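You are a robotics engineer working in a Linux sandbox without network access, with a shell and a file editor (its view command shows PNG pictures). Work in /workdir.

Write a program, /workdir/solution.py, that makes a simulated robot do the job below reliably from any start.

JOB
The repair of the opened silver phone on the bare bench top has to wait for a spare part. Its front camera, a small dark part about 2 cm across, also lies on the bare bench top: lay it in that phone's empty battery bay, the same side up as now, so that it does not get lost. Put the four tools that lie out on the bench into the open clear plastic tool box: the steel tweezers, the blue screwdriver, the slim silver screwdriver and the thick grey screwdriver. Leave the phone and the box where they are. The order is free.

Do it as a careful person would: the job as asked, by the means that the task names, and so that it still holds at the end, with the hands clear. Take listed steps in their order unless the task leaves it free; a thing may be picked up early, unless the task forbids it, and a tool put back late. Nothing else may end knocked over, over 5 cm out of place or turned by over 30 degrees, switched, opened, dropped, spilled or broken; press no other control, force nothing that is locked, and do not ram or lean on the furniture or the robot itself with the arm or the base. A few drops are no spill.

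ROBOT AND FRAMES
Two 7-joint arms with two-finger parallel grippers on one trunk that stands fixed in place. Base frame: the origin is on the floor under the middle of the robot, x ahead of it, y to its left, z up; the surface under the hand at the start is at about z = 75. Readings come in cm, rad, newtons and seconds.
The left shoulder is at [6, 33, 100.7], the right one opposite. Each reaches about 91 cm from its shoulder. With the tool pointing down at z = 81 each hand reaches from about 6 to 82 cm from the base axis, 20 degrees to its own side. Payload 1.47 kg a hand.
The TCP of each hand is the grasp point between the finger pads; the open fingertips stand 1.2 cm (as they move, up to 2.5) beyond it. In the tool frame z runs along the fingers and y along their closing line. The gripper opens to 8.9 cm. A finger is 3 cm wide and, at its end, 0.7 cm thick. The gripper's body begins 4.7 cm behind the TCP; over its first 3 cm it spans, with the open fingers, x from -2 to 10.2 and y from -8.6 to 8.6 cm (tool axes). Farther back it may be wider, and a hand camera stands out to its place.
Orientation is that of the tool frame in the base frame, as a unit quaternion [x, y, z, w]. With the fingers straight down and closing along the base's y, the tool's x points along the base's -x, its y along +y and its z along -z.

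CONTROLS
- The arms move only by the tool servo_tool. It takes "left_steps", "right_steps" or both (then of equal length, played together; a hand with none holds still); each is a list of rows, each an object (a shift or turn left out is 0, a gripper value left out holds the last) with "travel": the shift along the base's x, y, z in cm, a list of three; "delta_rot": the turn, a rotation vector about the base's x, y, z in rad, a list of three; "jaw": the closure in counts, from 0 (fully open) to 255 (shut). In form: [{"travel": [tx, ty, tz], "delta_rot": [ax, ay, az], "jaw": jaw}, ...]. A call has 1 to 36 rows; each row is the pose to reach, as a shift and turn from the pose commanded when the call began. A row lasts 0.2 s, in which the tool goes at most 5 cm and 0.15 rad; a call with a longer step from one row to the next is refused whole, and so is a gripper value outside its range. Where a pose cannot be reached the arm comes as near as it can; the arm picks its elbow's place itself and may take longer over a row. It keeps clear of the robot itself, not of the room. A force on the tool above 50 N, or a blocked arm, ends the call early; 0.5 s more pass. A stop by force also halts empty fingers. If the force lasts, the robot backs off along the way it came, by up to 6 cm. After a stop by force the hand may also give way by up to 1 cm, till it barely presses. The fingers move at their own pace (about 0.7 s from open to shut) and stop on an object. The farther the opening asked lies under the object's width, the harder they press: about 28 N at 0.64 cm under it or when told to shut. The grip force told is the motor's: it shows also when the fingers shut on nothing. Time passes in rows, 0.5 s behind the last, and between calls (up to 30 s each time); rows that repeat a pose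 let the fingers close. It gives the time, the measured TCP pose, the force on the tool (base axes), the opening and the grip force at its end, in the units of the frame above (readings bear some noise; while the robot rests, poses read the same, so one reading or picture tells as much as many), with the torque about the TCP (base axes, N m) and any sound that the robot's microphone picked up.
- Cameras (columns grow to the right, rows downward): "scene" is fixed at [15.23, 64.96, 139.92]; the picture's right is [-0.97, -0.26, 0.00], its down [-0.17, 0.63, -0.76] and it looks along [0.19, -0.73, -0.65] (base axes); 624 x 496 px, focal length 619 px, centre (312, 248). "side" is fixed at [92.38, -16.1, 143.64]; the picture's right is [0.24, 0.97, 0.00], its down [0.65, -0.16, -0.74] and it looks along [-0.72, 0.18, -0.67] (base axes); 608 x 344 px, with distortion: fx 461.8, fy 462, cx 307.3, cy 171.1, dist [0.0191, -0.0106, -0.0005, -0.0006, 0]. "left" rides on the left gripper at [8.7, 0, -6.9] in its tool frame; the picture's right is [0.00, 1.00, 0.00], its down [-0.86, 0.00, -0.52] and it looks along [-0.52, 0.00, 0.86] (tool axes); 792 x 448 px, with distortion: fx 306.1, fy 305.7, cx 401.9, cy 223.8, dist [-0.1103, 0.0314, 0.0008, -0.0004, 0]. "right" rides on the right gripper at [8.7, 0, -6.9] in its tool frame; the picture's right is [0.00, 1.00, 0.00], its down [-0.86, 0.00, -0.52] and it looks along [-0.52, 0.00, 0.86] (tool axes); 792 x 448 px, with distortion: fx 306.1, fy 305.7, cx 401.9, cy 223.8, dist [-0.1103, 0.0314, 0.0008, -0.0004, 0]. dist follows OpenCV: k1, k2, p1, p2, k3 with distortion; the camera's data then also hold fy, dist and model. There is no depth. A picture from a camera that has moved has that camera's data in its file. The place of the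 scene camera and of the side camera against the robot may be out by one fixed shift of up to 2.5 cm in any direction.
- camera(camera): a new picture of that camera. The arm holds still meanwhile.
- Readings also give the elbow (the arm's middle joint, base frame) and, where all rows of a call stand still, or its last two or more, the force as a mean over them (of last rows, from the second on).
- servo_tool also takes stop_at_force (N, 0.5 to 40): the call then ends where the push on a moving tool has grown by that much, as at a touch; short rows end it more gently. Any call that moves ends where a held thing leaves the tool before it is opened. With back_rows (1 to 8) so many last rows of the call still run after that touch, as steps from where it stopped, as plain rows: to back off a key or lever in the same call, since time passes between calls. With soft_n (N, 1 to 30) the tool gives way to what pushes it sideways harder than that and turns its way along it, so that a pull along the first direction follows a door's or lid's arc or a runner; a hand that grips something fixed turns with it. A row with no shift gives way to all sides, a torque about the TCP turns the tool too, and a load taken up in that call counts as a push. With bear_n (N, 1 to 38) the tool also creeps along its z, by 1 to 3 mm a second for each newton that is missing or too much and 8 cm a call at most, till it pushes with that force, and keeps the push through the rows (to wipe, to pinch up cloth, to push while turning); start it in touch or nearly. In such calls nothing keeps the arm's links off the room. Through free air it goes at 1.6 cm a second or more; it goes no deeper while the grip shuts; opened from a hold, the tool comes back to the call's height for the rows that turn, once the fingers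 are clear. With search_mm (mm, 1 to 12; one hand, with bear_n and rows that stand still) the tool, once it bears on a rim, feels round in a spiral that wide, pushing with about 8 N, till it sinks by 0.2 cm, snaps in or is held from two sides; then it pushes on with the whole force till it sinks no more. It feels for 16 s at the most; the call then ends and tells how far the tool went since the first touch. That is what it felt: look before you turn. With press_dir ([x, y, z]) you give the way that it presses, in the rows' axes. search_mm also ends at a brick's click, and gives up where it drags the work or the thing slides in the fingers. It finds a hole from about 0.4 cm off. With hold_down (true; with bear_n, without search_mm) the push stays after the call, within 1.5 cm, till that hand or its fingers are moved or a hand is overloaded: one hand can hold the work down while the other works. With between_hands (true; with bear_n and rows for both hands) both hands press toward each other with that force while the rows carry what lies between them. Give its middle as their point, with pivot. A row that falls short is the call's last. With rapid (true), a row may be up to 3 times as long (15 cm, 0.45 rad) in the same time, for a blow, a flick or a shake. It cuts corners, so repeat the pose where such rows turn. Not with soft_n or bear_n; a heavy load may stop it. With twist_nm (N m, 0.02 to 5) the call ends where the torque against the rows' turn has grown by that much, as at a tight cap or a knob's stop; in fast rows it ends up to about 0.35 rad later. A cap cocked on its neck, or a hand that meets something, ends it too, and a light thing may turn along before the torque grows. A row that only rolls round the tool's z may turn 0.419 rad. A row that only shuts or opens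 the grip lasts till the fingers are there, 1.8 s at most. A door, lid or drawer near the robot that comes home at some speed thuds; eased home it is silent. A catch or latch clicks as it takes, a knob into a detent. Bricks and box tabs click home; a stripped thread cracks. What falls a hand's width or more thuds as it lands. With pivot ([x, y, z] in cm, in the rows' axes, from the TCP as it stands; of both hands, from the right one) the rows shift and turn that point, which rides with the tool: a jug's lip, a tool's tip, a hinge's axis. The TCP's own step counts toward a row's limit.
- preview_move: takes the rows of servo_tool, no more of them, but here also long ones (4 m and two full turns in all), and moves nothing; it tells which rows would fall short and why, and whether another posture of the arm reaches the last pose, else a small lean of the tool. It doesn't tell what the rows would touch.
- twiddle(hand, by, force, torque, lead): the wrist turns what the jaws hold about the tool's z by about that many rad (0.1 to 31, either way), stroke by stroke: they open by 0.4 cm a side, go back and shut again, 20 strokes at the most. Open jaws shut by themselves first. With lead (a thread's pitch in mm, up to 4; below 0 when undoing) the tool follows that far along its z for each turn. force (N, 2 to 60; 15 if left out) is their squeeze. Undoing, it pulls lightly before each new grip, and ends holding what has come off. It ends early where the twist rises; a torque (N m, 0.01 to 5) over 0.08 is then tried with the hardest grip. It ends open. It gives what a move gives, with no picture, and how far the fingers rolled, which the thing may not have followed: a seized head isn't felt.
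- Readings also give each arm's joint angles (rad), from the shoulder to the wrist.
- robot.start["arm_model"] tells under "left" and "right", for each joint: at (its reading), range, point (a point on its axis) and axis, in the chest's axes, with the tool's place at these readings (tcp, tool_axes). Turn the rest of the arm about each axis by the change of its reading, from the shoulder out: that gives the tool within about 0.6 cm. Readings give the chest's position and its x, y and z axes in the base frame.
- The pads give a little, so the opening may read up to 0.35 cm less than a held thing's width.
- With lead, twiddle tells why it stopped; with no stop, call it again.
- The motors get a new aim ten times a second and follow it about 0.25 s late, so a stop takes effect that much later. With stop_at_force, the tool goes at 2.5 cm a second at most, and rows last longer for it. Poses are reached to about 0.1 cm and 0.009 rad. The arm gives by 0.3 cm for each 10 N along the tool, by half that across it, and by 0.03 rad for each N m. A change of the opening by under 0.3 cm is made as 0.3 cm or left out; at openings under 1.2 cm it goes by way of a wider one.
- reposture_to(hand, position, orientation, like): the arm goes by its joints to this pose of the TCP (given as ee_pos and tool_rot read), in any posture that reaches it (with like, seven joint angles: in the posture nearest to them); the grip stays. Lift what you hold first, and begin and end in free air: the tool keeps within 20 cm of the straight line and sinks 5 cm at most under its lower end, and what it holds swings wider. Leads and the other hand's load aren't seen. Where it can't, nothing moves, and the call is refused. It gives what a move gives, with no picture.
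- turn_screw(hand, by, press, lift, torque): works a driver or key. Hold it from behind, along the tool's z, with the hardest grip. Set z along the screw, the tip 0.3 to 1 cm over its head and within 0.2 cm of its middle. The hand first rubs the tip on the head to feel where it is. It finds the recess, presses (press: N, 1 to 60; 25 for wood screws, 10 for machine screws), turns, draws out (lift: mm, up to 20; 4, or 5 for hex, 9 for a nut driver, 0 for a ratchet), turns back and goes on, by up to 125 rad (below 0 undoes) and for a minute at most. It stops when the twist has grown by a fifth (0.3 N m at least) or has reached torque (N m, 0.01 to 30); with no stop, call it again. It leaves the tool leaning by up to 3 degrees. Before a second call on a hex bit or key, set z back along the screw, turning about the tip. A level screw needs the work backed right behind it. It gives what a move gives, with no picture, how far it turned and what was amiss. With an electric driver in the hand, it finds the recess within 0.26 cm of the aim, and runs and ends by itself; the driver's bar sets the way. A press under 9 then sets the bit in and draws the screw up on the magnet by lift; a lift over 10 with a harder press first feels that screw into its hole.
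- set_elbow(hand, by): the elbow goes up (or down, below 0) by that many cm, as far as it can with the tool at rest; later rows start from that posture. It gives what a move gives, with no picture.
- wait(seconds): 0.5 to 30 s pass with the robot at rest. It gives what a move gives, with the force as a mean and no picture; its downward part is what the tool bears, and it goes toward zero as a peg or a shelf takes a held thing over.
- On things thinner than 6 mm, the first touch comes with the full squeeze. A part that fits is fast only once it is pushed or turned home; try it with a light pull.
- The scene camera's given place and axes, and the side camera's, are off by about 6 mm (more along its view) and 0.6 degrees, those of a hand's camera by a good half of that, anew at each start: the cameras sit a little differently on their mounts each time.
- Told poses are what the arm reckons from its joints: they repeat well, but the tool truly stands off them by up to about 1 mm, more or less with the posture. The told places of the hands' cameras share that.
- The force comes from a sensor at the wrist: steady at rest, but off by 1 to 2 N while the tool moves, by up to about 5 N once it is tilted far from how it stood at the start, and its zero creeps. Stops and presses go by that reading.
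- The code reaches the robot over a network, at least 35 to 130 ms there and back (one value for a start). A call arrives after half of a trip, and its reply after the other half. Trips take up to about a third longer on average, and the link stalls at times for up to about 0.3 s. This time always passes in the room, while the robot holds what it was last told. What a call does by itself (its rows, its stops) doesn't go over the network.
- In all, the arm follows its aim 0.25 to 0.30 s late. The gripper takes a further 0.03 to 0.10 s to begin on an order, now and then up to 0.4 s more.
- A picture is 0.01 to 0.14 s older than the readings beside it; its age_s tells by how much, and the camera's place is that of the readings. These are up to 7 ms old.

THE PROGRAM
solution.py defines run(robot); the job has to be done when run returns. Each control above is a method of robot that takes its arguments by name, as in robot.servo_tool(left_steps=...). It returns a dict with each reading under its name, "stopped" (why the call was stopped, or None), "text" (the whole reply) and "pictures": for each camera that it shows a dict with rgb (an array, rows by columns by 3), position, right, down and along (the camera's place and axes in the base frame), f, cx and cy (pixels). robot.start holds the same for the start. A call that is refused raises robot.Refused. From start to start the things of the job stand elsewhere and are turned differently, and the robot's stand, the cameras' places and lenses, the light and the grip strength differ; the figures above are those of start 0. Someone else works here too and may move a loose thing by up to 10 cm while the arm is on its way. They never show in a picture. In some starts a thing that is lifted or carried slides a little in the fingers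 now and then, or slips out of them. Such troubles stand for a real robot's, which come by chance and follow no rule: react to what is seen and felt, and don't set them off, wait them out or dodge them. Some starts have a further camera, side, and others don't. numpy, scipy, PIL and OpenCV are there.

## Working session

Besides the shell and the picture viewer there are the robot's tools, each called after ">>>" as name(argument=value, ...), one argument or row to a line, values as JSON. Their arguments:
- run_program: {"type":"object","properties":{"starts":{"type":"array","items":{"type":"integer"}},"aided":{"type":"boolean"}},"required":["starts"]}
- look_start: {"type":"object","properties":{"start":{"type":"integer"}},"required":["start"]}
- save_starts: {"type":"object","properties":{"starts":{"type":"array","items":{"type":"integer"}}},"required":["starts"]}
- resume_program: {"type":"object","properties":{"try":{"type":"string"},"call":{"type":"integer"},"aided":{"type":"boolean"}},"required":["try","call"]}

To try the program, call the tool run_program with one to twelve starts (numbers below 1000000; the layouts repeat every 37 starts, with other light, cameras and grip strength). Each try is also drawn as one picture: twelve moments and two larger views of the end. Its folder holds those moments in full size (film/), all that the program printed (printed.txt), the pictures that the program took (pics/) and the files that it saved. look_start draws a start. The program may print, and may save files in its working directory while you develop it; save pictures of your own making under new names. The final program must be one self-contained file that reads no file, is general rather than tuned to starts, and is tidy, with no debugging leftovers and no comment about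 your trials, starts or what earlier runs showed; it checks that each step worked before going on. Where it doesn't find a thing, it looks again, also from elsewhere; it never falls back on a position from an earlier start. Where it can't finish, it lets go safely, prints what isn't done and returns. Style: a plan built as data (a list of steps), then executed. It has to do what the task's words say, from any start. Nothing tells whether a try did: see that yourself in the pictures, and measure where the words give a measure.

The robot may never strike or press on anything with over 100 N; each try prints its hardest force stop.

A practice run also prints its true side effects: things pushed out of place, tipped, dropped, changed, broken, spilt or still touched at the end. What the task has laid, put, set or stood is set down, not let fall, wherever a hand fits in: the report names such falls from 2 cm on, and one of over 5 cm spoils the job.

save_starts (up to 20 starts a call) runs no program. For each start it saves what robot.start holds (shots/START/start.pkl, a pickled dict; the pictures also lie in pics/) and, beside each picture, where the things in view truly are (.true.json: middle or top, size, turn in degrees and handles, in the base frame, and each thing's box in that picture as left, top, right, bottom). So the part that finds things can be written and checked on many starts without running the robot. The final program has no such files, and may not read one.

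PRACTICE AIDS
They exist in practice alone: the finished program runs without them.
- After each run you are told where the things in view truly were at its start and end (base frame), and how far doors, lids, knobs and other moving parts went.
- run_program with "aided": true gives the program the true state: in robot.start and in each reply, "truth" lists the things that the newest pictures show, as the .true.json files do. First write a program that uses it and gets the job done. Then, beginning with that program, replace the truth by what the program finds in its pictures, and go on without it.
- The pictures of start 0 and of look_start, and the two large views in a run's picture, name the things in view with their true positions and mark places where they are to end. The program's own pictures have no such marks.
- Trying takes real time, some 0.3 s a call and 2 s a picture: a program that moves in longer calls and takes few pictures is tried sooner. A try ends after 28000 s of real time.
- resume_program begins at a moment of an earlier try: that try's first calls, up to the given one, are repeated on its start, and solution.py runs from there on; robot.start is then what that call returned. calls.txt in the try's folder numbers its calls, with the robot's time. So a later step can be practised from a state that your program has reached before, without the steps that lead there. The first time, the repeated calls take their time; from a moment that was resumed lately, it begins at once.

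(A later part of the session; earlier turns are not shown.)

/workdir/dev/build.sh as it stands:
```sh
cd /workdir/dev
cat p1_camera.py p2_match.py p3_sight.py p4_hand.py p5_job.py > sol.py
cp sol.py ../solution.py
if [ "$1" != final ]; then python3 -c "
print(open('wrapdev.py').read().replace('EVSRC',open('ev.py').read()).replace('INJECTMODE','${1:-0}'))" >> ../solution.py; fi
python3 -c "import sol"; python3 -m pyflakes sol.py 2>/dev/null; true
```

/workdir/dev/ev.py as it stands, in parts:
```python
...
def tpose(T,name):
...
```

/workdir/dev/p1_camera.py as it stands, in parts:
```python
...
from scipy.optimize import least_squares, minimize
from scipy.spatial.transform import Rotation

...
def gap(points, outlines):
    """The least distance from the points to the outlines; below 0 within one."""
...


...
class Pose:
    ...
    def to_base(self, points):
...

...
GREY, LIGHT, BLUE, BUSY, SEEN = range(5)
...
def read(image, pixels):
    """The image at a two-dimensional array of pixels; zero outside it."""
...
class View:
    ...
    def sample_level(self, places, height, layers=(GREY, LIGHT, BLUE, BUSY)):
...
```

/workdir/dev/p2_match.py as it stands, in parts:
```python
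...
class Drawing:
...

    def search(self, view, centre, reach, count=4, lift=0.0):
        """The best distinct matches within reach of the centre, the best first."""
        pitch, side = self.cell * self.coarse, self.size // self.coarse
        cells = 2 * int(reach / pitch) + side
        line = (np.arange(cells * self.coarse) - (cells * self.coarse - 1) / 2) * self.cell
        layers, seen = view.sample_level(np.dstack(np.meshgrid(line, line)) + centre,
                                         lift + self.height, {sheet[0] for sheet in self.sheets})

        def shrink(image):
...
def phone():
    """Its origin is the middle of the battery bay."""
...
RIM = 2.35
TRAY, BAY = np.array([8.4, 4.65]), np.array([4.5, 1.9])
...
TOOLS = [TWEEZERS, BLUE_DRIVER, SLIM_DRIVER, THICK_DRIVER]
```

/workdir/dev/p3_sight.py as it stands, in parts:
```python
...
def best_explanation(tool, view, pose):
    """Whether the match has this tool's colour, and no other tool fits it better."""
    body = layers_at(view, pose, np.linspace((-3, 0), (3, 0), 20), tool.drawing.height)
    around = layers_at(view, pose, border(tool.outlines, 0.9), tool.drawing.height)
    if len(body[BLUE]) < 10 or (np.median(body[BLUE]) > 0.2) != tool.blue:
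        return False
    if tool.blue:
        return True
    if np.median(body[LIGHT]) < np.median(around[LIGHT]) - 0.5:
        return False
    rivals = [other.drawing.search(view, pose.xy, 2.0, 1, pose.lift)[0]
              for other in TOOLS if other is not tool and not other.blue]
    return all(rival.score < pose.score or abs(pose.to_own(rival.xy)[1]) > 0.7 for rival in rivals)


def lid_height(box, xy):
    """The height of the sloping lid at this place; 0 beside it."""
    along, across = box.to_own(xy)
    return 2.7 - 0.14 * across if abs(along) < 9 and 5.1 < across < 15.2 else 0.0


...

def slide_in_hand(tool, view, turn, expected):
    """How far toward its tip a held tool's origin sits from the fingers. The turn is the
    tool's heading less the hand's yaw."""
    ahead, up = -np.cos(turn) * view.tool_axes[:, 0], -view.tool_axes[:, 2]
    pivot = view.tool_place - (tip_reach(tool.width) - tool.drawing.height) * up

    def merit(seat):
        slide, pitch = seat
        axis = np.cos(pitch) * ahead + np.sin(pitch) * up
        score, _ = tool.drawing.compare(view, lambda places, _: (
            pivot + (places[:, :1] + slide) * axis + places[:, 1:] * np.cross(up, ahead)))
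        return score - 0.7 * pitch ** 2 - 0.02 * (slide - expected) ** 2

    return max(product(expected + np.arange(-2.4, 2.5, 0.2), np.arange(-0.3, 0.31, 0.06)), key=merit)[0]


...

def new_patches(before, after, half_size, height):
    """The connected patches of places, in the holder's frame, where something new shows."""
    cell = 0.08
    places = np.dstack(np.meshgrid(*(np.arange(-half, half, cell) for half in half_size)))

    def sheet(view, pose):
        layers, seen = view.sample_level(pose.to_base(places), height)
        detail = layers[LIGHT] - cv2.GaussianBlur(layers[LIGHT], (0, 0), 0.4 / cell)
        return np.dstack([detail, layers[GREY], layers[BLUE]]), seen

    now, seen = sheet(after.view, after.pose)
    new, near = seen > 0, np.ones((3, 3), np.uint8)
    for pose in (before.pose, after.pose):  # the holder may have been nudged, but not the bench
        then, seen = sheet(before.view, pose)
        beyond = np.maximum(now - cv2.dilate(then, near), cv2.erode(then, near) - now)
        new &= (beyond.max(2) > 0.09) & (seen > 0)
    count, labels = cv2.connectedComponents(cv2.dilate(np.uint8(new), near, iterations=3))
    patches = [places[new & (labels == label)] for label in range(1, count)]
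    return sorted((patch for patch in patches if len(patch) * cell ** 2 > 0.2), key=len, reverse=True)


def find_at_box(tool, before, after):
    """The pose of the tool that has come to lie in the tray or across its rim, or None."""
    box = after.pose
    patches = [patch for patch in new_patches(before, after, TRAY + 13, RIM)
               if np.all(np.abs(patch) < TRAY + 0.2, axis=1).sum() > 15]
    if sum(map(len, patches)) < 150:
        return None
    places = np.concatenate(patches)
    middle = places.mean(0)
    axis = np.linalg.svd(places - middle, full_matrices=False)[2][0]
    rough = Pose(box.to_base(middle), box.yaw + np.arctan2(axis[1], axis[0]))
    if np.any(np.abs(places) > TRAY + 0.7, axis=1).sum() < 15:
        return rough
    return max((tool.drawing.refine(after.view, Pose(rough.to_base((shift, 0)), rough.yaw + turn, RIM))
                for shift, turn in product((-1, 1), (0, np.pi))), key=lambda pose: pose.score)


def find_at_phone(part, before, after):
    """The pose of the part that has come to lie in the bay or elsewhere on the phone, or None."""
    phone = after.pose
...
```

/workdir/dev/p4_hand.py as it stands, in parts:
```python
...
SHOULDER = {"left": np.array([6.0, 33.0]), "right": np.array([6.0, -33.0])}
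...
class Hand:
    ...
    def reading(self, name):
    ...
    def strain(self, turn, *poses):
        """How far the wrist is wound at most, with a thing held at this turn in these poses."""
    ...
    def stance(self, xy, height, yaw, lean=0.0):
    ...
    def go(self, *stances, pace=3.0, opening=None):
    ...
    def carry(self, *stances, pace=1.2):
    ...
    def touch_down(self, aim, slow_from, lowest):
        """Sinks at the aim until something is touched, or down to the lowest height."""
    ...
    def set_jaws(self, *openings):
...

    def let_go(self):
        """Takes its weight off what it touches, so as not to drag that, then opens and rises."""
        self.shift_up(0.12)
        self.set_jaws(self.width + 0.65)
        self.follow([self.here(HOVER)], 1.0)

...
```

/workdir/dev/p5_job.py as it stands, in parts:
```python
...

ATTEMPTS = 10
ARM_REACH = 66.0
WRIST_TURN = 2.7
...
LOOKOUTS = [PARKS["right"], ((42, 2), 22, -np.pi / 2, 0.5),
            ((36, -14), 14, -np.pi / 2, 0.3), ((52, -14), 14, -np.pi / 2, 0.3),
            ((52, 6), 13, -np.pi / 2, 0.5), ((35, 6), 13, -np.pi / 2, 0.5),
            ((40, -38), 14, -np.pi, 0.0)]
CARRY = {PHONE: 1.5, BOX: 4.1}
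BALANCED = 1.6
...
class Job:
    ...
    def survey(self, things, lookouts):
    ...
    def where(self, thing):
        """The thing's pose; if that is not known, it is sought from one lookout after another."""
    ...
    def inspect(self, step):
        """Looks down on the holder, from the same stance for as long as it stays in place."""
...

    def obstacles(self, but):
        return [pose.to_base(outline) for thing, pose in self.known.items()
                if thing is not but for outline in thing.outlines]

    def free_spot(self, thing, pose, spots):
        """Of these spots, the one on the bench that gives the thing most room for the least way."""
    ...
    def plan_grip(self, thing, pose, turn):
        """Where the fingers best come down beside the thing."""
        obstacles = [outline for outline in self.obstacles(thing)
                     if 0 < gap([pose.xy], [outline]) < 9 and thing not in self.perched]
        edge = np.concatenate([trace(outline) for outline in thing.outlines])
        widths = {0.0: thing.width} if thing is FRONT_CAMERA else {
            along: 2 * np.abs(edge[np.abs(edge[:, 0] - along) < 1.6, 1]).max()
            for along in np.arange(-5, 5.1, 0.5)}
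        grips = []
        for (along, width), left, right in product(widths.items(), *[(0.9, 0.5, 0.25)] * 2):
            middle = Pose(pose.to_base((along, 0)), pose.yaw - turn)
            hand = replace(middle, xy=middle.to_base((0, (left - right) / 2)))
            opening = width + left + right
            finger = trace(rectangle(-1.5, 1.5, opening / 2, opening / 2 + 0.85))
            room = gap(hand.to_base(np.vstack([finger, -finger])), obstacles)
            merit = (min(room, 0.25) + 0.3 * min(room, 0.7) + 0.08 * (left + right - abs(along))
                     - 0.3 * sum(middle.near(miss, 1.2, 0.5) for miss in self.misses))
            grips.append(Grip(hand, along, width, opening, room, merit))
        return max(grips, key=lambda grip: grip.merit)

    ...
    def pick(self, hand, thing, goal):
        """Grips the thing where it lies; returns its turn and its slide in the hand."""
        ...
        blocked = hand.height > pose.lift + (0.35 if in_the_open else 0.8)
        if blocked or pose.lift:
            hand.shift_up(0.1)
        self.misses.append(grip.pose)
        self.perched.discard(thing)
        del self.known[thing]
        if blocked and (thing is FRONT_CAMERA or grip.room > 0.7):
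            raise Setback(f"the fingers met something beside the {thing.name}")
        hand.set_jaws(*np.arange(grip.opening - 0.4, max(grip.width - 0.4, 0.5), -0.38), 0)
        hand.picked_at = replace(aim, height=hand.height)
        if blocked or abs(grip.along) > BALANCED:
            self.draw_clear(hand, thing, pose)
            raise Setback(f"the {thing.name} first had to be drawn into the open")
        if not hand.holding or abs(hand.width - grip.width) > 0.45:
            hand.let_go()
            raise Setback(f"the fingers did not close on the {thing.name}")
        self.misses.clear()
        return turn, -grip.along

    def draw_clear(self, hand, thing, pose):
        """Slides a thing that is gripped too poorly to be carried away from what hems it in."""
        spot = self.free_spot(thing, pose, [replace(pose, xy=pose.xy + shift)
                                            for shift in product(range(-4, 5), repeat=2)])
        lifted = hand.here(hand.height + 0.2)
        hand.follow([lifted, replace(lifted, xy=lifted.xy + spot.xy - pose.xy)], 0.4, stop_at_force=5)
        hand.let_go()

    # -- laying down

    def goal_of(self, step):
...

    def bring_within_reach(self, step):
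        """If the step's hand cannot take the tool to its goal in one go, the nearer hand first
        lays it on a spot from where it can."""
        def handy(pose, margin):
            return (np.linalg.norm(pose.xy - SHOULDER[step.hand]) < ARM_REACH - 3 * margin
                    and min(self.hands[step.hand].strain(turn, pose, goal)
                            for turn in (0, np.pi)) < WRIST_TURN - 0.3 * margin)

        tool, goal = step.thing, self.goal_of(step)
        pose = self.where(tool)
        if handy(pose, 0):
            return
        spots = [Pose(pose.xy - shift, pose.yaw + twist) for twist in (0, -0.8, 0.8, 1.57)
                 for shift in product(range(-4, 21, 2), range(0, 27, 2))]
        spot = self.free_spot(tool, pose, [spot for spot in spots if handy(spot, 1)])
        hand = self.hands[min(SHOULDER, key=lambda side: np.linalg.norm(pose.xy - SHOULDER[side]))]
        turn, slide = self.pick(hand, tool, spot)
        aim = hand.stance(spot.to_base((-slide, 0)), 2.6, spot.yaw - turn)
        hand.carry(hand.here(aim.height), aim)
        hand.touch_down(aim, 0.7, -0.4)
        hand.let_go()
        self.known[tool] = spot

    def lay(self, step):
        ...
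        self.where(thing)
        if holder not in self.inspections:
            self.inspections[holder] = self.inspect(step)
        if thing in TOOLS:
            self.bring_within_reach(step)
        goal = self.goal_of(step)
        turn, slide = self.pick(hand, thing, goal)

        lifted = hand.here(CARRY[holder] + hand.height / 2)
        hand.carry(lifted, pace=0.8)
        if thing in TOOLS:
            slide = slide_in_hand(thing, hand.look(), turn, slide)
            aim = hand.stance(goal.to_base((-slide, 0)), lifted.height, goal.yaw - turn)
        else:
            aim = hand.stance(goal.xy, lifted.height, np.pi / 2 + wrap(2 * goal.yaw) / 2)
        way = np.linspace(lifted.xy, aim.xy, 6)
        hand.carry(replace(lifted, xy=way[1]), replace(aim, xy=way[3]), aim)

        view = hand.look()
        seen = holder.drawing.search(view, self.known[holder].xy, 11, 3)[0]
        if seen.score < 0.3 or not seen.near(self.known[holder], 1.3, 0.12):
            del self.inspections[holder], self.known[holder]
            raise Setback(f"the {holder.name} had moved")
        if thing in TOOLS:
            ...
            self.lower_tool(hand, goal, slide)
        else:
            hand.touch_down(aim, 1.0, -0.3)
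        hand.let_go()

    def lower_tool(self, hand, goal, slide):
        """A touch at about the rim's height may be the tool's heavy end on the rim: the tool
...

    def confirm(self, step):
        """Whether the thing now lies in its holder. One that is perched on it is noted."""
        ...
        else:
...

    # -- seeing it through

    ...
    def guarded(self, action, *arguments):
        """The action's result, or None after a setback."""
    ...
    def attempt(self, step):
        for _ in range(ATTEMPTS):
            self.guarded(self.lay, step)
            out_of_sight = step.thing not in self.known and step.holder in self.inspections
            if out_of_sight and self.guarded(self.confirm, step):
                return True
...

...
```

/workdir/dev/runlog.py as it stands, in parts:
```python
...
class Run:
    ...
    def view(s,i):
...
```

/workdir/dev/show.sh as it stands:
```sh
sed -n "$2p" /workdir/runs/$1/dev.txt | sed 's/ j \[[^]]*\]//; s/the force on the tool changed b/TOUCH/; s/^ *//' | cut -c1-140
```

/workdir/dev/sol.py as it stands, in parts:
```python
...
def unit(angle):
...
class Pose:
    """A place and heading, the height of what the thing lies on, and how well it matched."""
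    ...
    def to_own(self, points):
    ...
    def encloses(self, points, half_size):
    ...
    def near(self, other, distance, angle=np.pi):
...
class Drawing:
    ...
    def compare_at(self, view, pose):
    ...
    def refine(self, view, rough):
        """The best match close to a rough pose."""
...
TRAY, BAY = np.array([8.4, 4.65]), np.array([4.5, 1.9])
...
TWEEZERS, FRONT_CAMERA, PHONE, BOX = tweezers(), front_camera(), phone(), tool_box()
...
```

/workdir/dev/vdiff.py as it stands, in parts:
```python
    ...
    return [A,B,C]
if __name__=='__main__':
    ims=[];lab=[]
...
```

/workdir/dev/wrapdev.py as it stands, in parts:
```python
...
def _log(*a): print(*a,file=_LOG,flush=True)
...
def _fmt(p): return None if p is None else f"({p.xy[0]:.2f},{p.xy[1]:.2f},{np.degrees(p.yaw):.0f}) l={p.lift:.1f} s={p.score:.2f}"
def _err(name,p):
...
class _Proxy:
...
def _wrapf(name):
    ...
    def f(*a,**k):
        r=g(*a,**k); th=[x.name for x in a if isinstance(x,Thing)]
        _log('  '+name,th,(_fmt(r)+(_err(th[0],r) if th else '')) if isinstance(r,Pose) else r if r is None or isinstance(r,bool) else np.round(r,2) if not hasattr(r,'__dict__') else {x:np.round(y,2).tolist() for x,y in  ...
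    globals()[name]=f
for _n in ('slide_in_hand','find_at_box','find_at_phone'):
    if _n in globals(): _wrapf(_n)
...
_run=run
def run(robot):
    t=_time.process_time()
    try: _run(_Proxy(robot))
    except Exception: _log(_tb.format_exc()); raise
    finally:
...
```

View /workdir/pics/m.png

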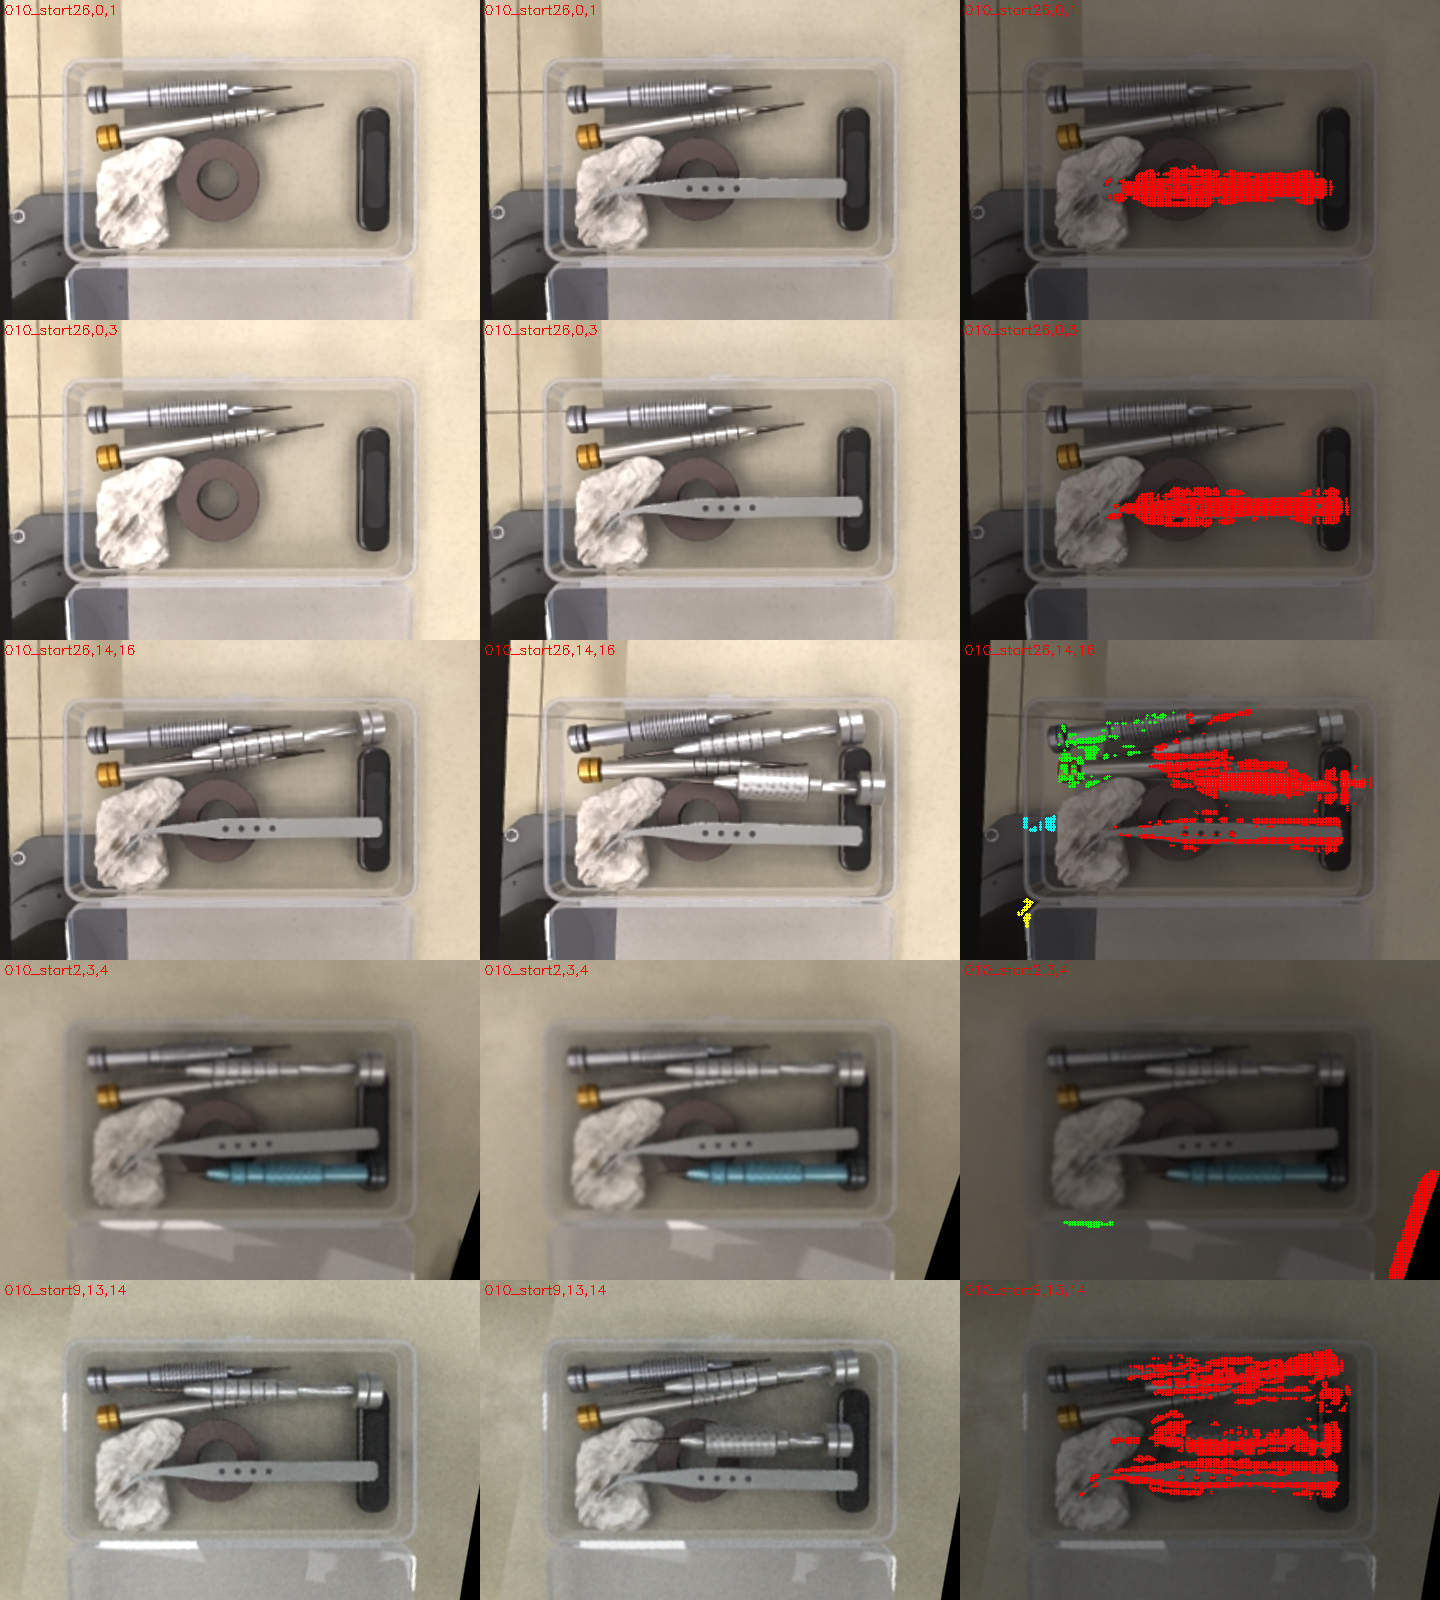

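```bash
cd /workdir/dev; bash show.sh 010_start12 198,212 | grep -v "^pic"; bash show.sh 010_start9 88,100 | grep -v "^pic"; cat > t10.py <<'E'
import numpy as np, glob, sys, sol
from sol import *
from runlog import Run
from ev import *
from multiprocessing import Pool
def job(d):
    R=Run(d); out=[]; rng=np.random.default_rng(1); n=0; fal=[]
    for i,m in enumerate(R.meta):
        if not m['tag'].startswith('lay:') or m['st'][m['cam']+'_width']>3: continue
        H=PHONE if m['cam']=='left' else BOX
        B=Pose(*tpose(m['T'],H.name))
        if not B.encloses(m['st'][m['cam']+'_ee_pos'][:2],TRAY): continue
        n+=1
        if n>5: break
        v=R.view(i); r=H.drawing.refine(v,B); s,ins=H.drawing.compare_at(v,B)
        f=[]
        for k in range(6):
            Q=Pose(B.xy+rng.uniform(2.5,10)*unit(rng.uniform(0,6.3)),B.yaw+rng.choice([0,0.3,-0.3])); q=H.drawing.refine(v,Q)
            f.append(q.score if q.near(Q,1.3,0.12) else 0)
        out.append('%.2f/%.2f(%.1f,%.1f) f%.2f'%(s,r.score,*B.to_own(r.xy),max(f)))
    return d.split('/')[-1][9:]+' '+' | '.join(out)
if __name__=='__main__':
    for r in Pool(2).map(job,sorted(glob.glob('/workdir/runs/010_*'))+['/workdir/runs/008_start%d'%s for s in (4,14,15,6)]): print(r.replace('0.','.'))
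E
OMP_NUM_THREADS=1 python3 t10.py
```

```text
grip along 5.0 w 0.30 op 1.45 room 0.78
mv 225.6 r [40.64, -14.9, 83.53] yaw -178 w 1.45 g 0.1 F [-0.1, -0.2, -0.1] 
mv 227.3 r [45.75, -14.66, 80.33] yaw -180 w 1.45 g 0.1 F [0.2, -0.3, -0.1] 
mv 229.6 r [45.63, -14.61, 78.1] yaw 180 w 1.45 g 0.1 F [0.0, -0.5, 0.1] 
mv 231.9 r [45.64, -14.62, 77.55] yaw 180 w 1.45 g 0.0 F [0.0, -0.3, 0.5]  TOUCH
mv 233.4 r [45.63, -14.62, 77.54] yaw 180 w 0.27 g 24.1 F [-0.2, -0.3, 0.2] 
T three-point screwdriver [41.8, -14.6, 75.8] -90.0 90
H slide -4.73 side 0.02 dz 0.76 tilt 90
mv 235.9 r [45.64, -11.58, 77.71] yaw 180 w 0.27 g 24.6 F [0.0, -0.6, -0.2] 
T three-point screwdriver [41.8, -11.6, 76.0] -90.0 90
H slide -4.74 side -0.02 dz 0.79 tilt 90
mv 236.8 r [45.63, -11.65, 77.86] yaw 180 w 0.27 g 24.3 F [0.1, -0.3, -0.4] 
H slide -4.73 side 0.05 dz 0.84 tilt 90
mv 238.2 r [45.63, -11.64, 77.85] yaw 180 w 1.0 g 0.2 F [0.0, -0.4, 0.1] 
mv 108.2 r [47.09, 6.21, 77.61] yaw -113 w 1.05 g 26.0 F [0.1, 0.1, 0.0] 
H slide 0.11 side -0.04 dz -0.01 tilt 0
mv 110.0 r [47.02, 6.17, 81.64] yaw -113 w 1.05 g 26.7 F [0.3, -0.3, -0.1] 
T curved tweezers [47.3, 6.2, 79.1] 67.0 1
H slide 0.14 side 0.00 dz -0.04 tilt 1
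slide_in_hand ['tweezers'] 0.0
mv 112.6 r [45.43, -3.6, 81.68] yaw -121 w 0.0 g 21.3 F [0.6, 0.2, 0.0]  the held thing left the tool; t
T curved tweezers [49.6, -3.4, 75.1] 67.0 0
H slide 1.81 side -3.51 dz -4.08 tilt 0
SETBACK right hand: stopped in row 10 (right hand): the held thing left the tool; the commanded pose is now the measured one
mv 113.6 r [45.4, -3.67, 83.5] yaw -121 w 0.0 g 20.2 F [0.3, 0.1, 0.1] 
H slide 1.89 side -3.51 dz -5.90 tilt 0
12 .62/.64(.1,-.0) f.03 | .82/.89(.1,.1) f.55 | .65/.66(-.2,-.0) f.25 | .79/.84(-.1,-.0) f.36 | .79/.80(-.2,-.0) f.34
2 .62/.65(.0,-.2) f.00 | .83/.86(-.1,.0) f.46 | .78/.84(.1,-.0) f.38 | .77/.79(-.0,-.0) f.30 | .80/.80(.1,.0) f.36
26 .63/.66(.1,-.1) f.00 | .62/.71(.1,.1) f.23 | .62/.70(.1,.1) f.24 | .59/.71(.1,.1) f.19 | .53/.60(.1,.0) f.28
9 .62/.64(-.1,-.1) f.00 | .71/.75(-.0,-.1) f.41 | .44/.56(.1,-.2) f.13 | .46/.58(.1,-.1) f.34 | .49/.57(-.0,-.1) f.22
4 .66/.67(.1,-.1) f.00 | .62/.66(-.1,.1) f.29 | .46/.49(-.6,.1) f.19 | .60/.61(-.0,.0) f.30 | .63/.64(-.9,.0) f.38
14 .67/.68(.0,-.1) f.00 | .57/.62(-.2,.0) f.26 | .47/.51(-.1,.0) f.27 | .60/.60(-.2,-.0) f.24 | .58/.62(-.7,.0) f.29
15 .62/.64(-.0,-.1) f.00 | .72/.77(-.2,.1) f.17 | .52/.55(-.1,.1) f.19 | .76/.77(-.1,-.0) f.00 | .74/.76(-.1,.0) f.31
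6 .67/.69(-.1,-.0) f.00 | .81/.84(-.0,-.0) f.36 | .62/.64(-.3,-.0) f.13 | .78/.83(-.1,-.0) f.29 | .70/.82(-.2,-.1) f.39
```

```bash
cd /workdir/dev; python3 - <<'E'
s=open('p3_sight.py').read()
a=s.index("    rivals = [other.drawing.search"); b=s.index("def lid_height")
s=s[:a]+'''    in_line = [Pose(pose.to_base((shift, 0)), pose.yaw + turn, pose.lift)
               for shift, turn in product(np.arange(-6, 6.1, 0.3), (0, np.pi))]
    return all(other.drawing.best_of(view, in_line).score < pose.score
               for other in TOOLS if other is not tool and not other.blue)


'''+s[b:]
a=s.index("def new_patches(")
s=s[:a]+'''def new_patches(before, after, half_size, height):
    """The connected patches of places, in the holder's frame, where something new shows.
    Only fine detail is compared, as shadows come and go."""
    cell, near = 0.08, np.ones((3, 3), np.uint8)
    places = np.dstack(np.meshgrid(*(np.arange(-half, half, cell) for half in half_size)))

    def sheet(view, pose):
        layers, seen = view.sample_level(pose.to_base(places), height)
        detail = layers[LIGHT] - cv2.GaussianBlur(layers[LIGHT], (0, 0), 0.4 / cell)
        return np.dstack([detail, layers[GREY], layers[BLUE]]), cv2.erode(seen, near, iterations=12) > 0

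    now, new = sheet(after.view, after.pose)
    for pose in (before.pose, after.pose):  # the holder may have been nudged, but not the bench
        then, seen = sheet(before.view, pose)
        beyond = np.maximum(now - cv2.dilate(then, near), cv2.erode(then, near) - now)
        new &= seen & (beyond.max(2) > 0.09)
    count, labels = cv2.connectedComponents(cv2.dilate(np.uint8(new), near, iterations=4))
    patches = [places[new & (labels == label)] for label in range(1, count)]
    return sorted((patch for patch in patches if len(patch) * cell ** 2 > 0.5), key=len, reverse=True)


def outcome_at_box(tool, before, after):
    """Whether something has come into the tray, and the tool's pose if it lies across the rim."""
    box, arrived = after.pose, False
    for patch in new_patches(before, after, TRAY + 12, RIM):
        outside = (np.abs(patch) - TRAY).max(1)
        arrived |= np.sum(outside < 0) > 100
        jutting = patch[(outside > 0.9) & (outside < 2.0)]
        if outside.min() > 0.2 or len(jutting) < 20:
            continue

        def share_new(pose):
            axis = box.to_own(pose.to_base(np.linspace((-4.5, 0), (4.5, 0), 19)))
            return np.mean(cdist(axis, patch).min(1) < 0.3)

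        crossing = box.to_base(np.median(jutting, axis=0))
        through = [Pose(crossing - along * unit(yaw), yaw, RIM - 0.5)
                   for along, yaw in product(range(-6, 7), np.arange(0, 2 * np.pi, 0.07))]
        likely = [pose for pose in through if share_new(pose) > 0.8]
        if likely and (pose := tool.drawing.best_of(after.view, likely)).score > 0.35:
            return False, pose
    return bool(arrived), None


def outcome_at_phone(part, before, after):
    """Whether the part lies face up in the bay, and its pose if it is elsewhere on the phone."""
    phone_pose = after.pose
    for patch in new_patches(before, after, (9, 6), 0.5):
        if gap([patch.mean(0)], PHONE.outlines) < 1.5:
            pose = part.drawing.search(after.view, phone_pose.to_base(patch.mean(0)), 1.0, 3, 0.2)[0]
            if pose.score > 0.7 and phone_pose.encloses(pose.to_base(part.outlines[0]), BAY + 0.15):
                return True, None
            if pose.score > 0.4:
                return False, pose
    return False, None
'''
open('p3_sight.py','w').write(s)

s=open('p1_camera.py').read()
s=s.replace("from scipy.spatial.transform","from scipy.spatial.distance import cdist\nfrom scipy.spatial.transform")
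open('p1_camera.py','w').write(s)

s=open('p2_match.py').read()
s=s.replace('''    def search(self''','''    def best_of(self, view, poses):
        return self.refine(view, max(poses, key=lambda pose: self.compare_at(view, pose)[0]))

    def search(self''')
open('p2_match.py','w').write(s)

s=open('p4_hand.py').read()
s=s.replace('''    def let_go(self):''','''    def close_on(self, width):
        """Closes by small steps, as fingers that shut at speed ride up over a low thing."""
        self.set_jaws(*np.arange(self.width - 0.4, max(width - 0.4, 0.8), -0.38), 0)
        if self.reading("grasp_force") < 12:
            self.set_jaws(0)
        self.picked_at = self.here(self.height)

    def let_go(self):''')
open('p4_hand.py','w').write(s)

s=open('p5_job.py').read()
s=s.replace('''        hand.set_jaws(*np.arange(grip.opening - 0.4, max(grip.width - 0.4, 0.5), -0.38), 0)
        hand.picked_at = replace(aim, height=hand.height)
''','''        hand.close_on(grip.width)
''')
s=s.replace('''stop_at_force=5)
        hand.let_go()
''','''stop_at_force=5)
        hand.let_go()
        self.known[thing] = spot
''')
s=s.replace('''[replace(pose, xy=pose.xy + shift)
''','''[Pose(pose.xy + shift, pose.yaw)
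''')
s=s.replace('''            for along in np.arange(-5, 5.1, 0.5)}''','''            for along in np.arange(-5, 5.1, 0.5) if abs(along) < BALANCED or not pose.lift}''')
a=s.index("    def bring_within_reach("); b=s.index("        lifted = hand.here(CARRY")
s=s[:a]+'''    def make_handy(self, step):
        """A tool that lies on the box, or that the step's hand cannot take to its goal in one
        go, is first laid on a free spot of the bench."""
        def handy(pose, margin):
            return (np.linalg.norm(pose.xy - SHOULDER[step.hand]) < ARM_REACH - 3 * margin
                    and min(self.hands[step.hand].strain(turn, pose, goal)
                            for turn in (0, np.pi)) < WRIST_TURN - 0.3 * margin)

        tool, goal = step.thing, self.goal_of(step)
        pose = self.where(tool)
        if handy(pose, 0) and not pose.lift:
            return
        spots = [Pose(pose.xy + shift, pose.yaw + twist) for twist in (0, -0.8, 0.8, 1.57)
                 for shift in product(range(-20, 21, 2), range(-30, 31, 2))]
        spot = self.free_spot(tool, pose, [spot for spot in spots if handy(spot, 1)])
        far = np.linalg.norm(pose.xy - SHOULDER["right"]) > ARM_REACH
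        hand = self.hands["left" if far else "right"]
        turn, slide = self.pick(hand, tool, spot)
        aim = hand.stance(spot.to_base((-slide, 0)), 3 + pose.lift, spot.yaw - turn)
        hand.carry(hand.here(aim.height), pace=0.4)
        hand.carry(aim)
        hand.touch_down(aim, 0.7, -0.4)
        hand.let_go()
        self.known[tool] = spot
        self.inspections.pop(step.holder)

    def lay(self, step):
        thing, holder, hand = step.thing, step.holder, self.hands[step.hand]
        self.where(thing)
        self.note_holder(step)
        if thing in TOOLS:
            self.make_handy(step)
            self.note_holder(step)
        goal = self.goal_of(step)
        turn, slide = self.pick(hand, thing, goal)

'''+s[b:]
s=s.replace("hand.here(CARRY[holder] + hand.height / 2)","hand.here(CARRY[holder])")
s=s.replace('''        seen = holder.drawing.search(view, self.known[holder].xy, 11, 3)[0]
        if seen.score < 0.3 or not seen.near(self.known[holder], 1.3, 0.12):
''','''        if has_moved(holder, view, self.known[holder]):
''')
s=s.replace('''            hand.touch_down(aim, 1.0, -0.3)
        hand.let_go()
''','''            hand.touch_down(aim, 1.0, -0.3)
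        hand.let_go()
        return True
''')
s=s.replace('''    def obstacles(self, but):''','''    def note_holder(self, step):
        """Keeps a view of the holder without the step's thing, to compare with afterwards."""
        if step.holder not in self.inspections:
            self.inspections[step.holder] = self.inspect(step)

    def obstacles(self, but):''')
a=s.index("    def confirm("); b=s.index("    # -- seeing it through")
s=s[:a]+'''    def confirm(self, step, set_down):
        """Whether the thing now lies in its holder. Unless it was set down there, it must
        also be missing from the bench. If it is seen elsewhere, that is noted."""
        before, after = self.inspections[step.holder], self.inspect(step)
        outcome = outcome_at_box if step.holder is BOX else outcome_at_phone
        arrived, perch = outcome(step.thing, before, after)
        if perch:
            self.known[step.thing] = perch
            self.perched.add(step.thing)
        elif arrived and not set_down:
            self.survey([step.thing], LOOKOUTS[:4])
        if not arrived or step.thing in self.known:
            return False
        self.inspections[step.holder] = after
        return True

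'''+s[b:]
s=s.replace('''            self.guarded(self.lay, step)
''','''            set_down = self.guarded(self.lay, step)
''').replace("self.guarded(self.confirm, step)","self.guarded(self.confirm, step, set_down)")
open('p5_job.py','w').write(s)

s=open('p3_sight.py').read()
s=s.replace('''def slide_in_hand(''','''def has_moved(holder, view, pose):
    """Whether the holder is gone from this pose, judged from a close and partial view."""
    here, best = holder.drawing.refine(view, pose), holder.drawing.search(view, pose.xy, 11, 3)[0]
    if best.score > here.score + 0.1:
        here = best
    return here.score < 0.3 or not here.near(pose, 1.5, 0.12)


def slide_in_hand(''')
open('p3_sight.py','w').write(s)

s=open('wrapdev.py').read()
s=s.replace("('slide_in_hand','find_at_box','find_at_phone')","('slide_in_hand','outcome_at_box','outcome_at_phone')")
s=s.replace("""        _log('  '+name,th,""","""        if isinstance(r,tuple): _log('  '+name,r[0],_fmt(r[1]),_err(th[0],r[1]) if r[1] else ''); return r
        _log('  '+name,th,""")
s=s.replace("""    try: _run(_Proxy(robot))
""","""    try:
        import contextlib,io
        b=io.StringIO()
        with contextlib.redirect_stdout(b): _run(_Proxy(robot))
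        L=b.getvalue().splitlines(); print(len(L),'lines',[l for l in L if 'Not done' in l])
""")
open('wrapdev.py','w').write(s)
E
sed -i 's/^ATTEMPTS = 10/ATTEMPTS = 6/' p5_job.py; bash build.sh 1
```

```text
(no output)
```

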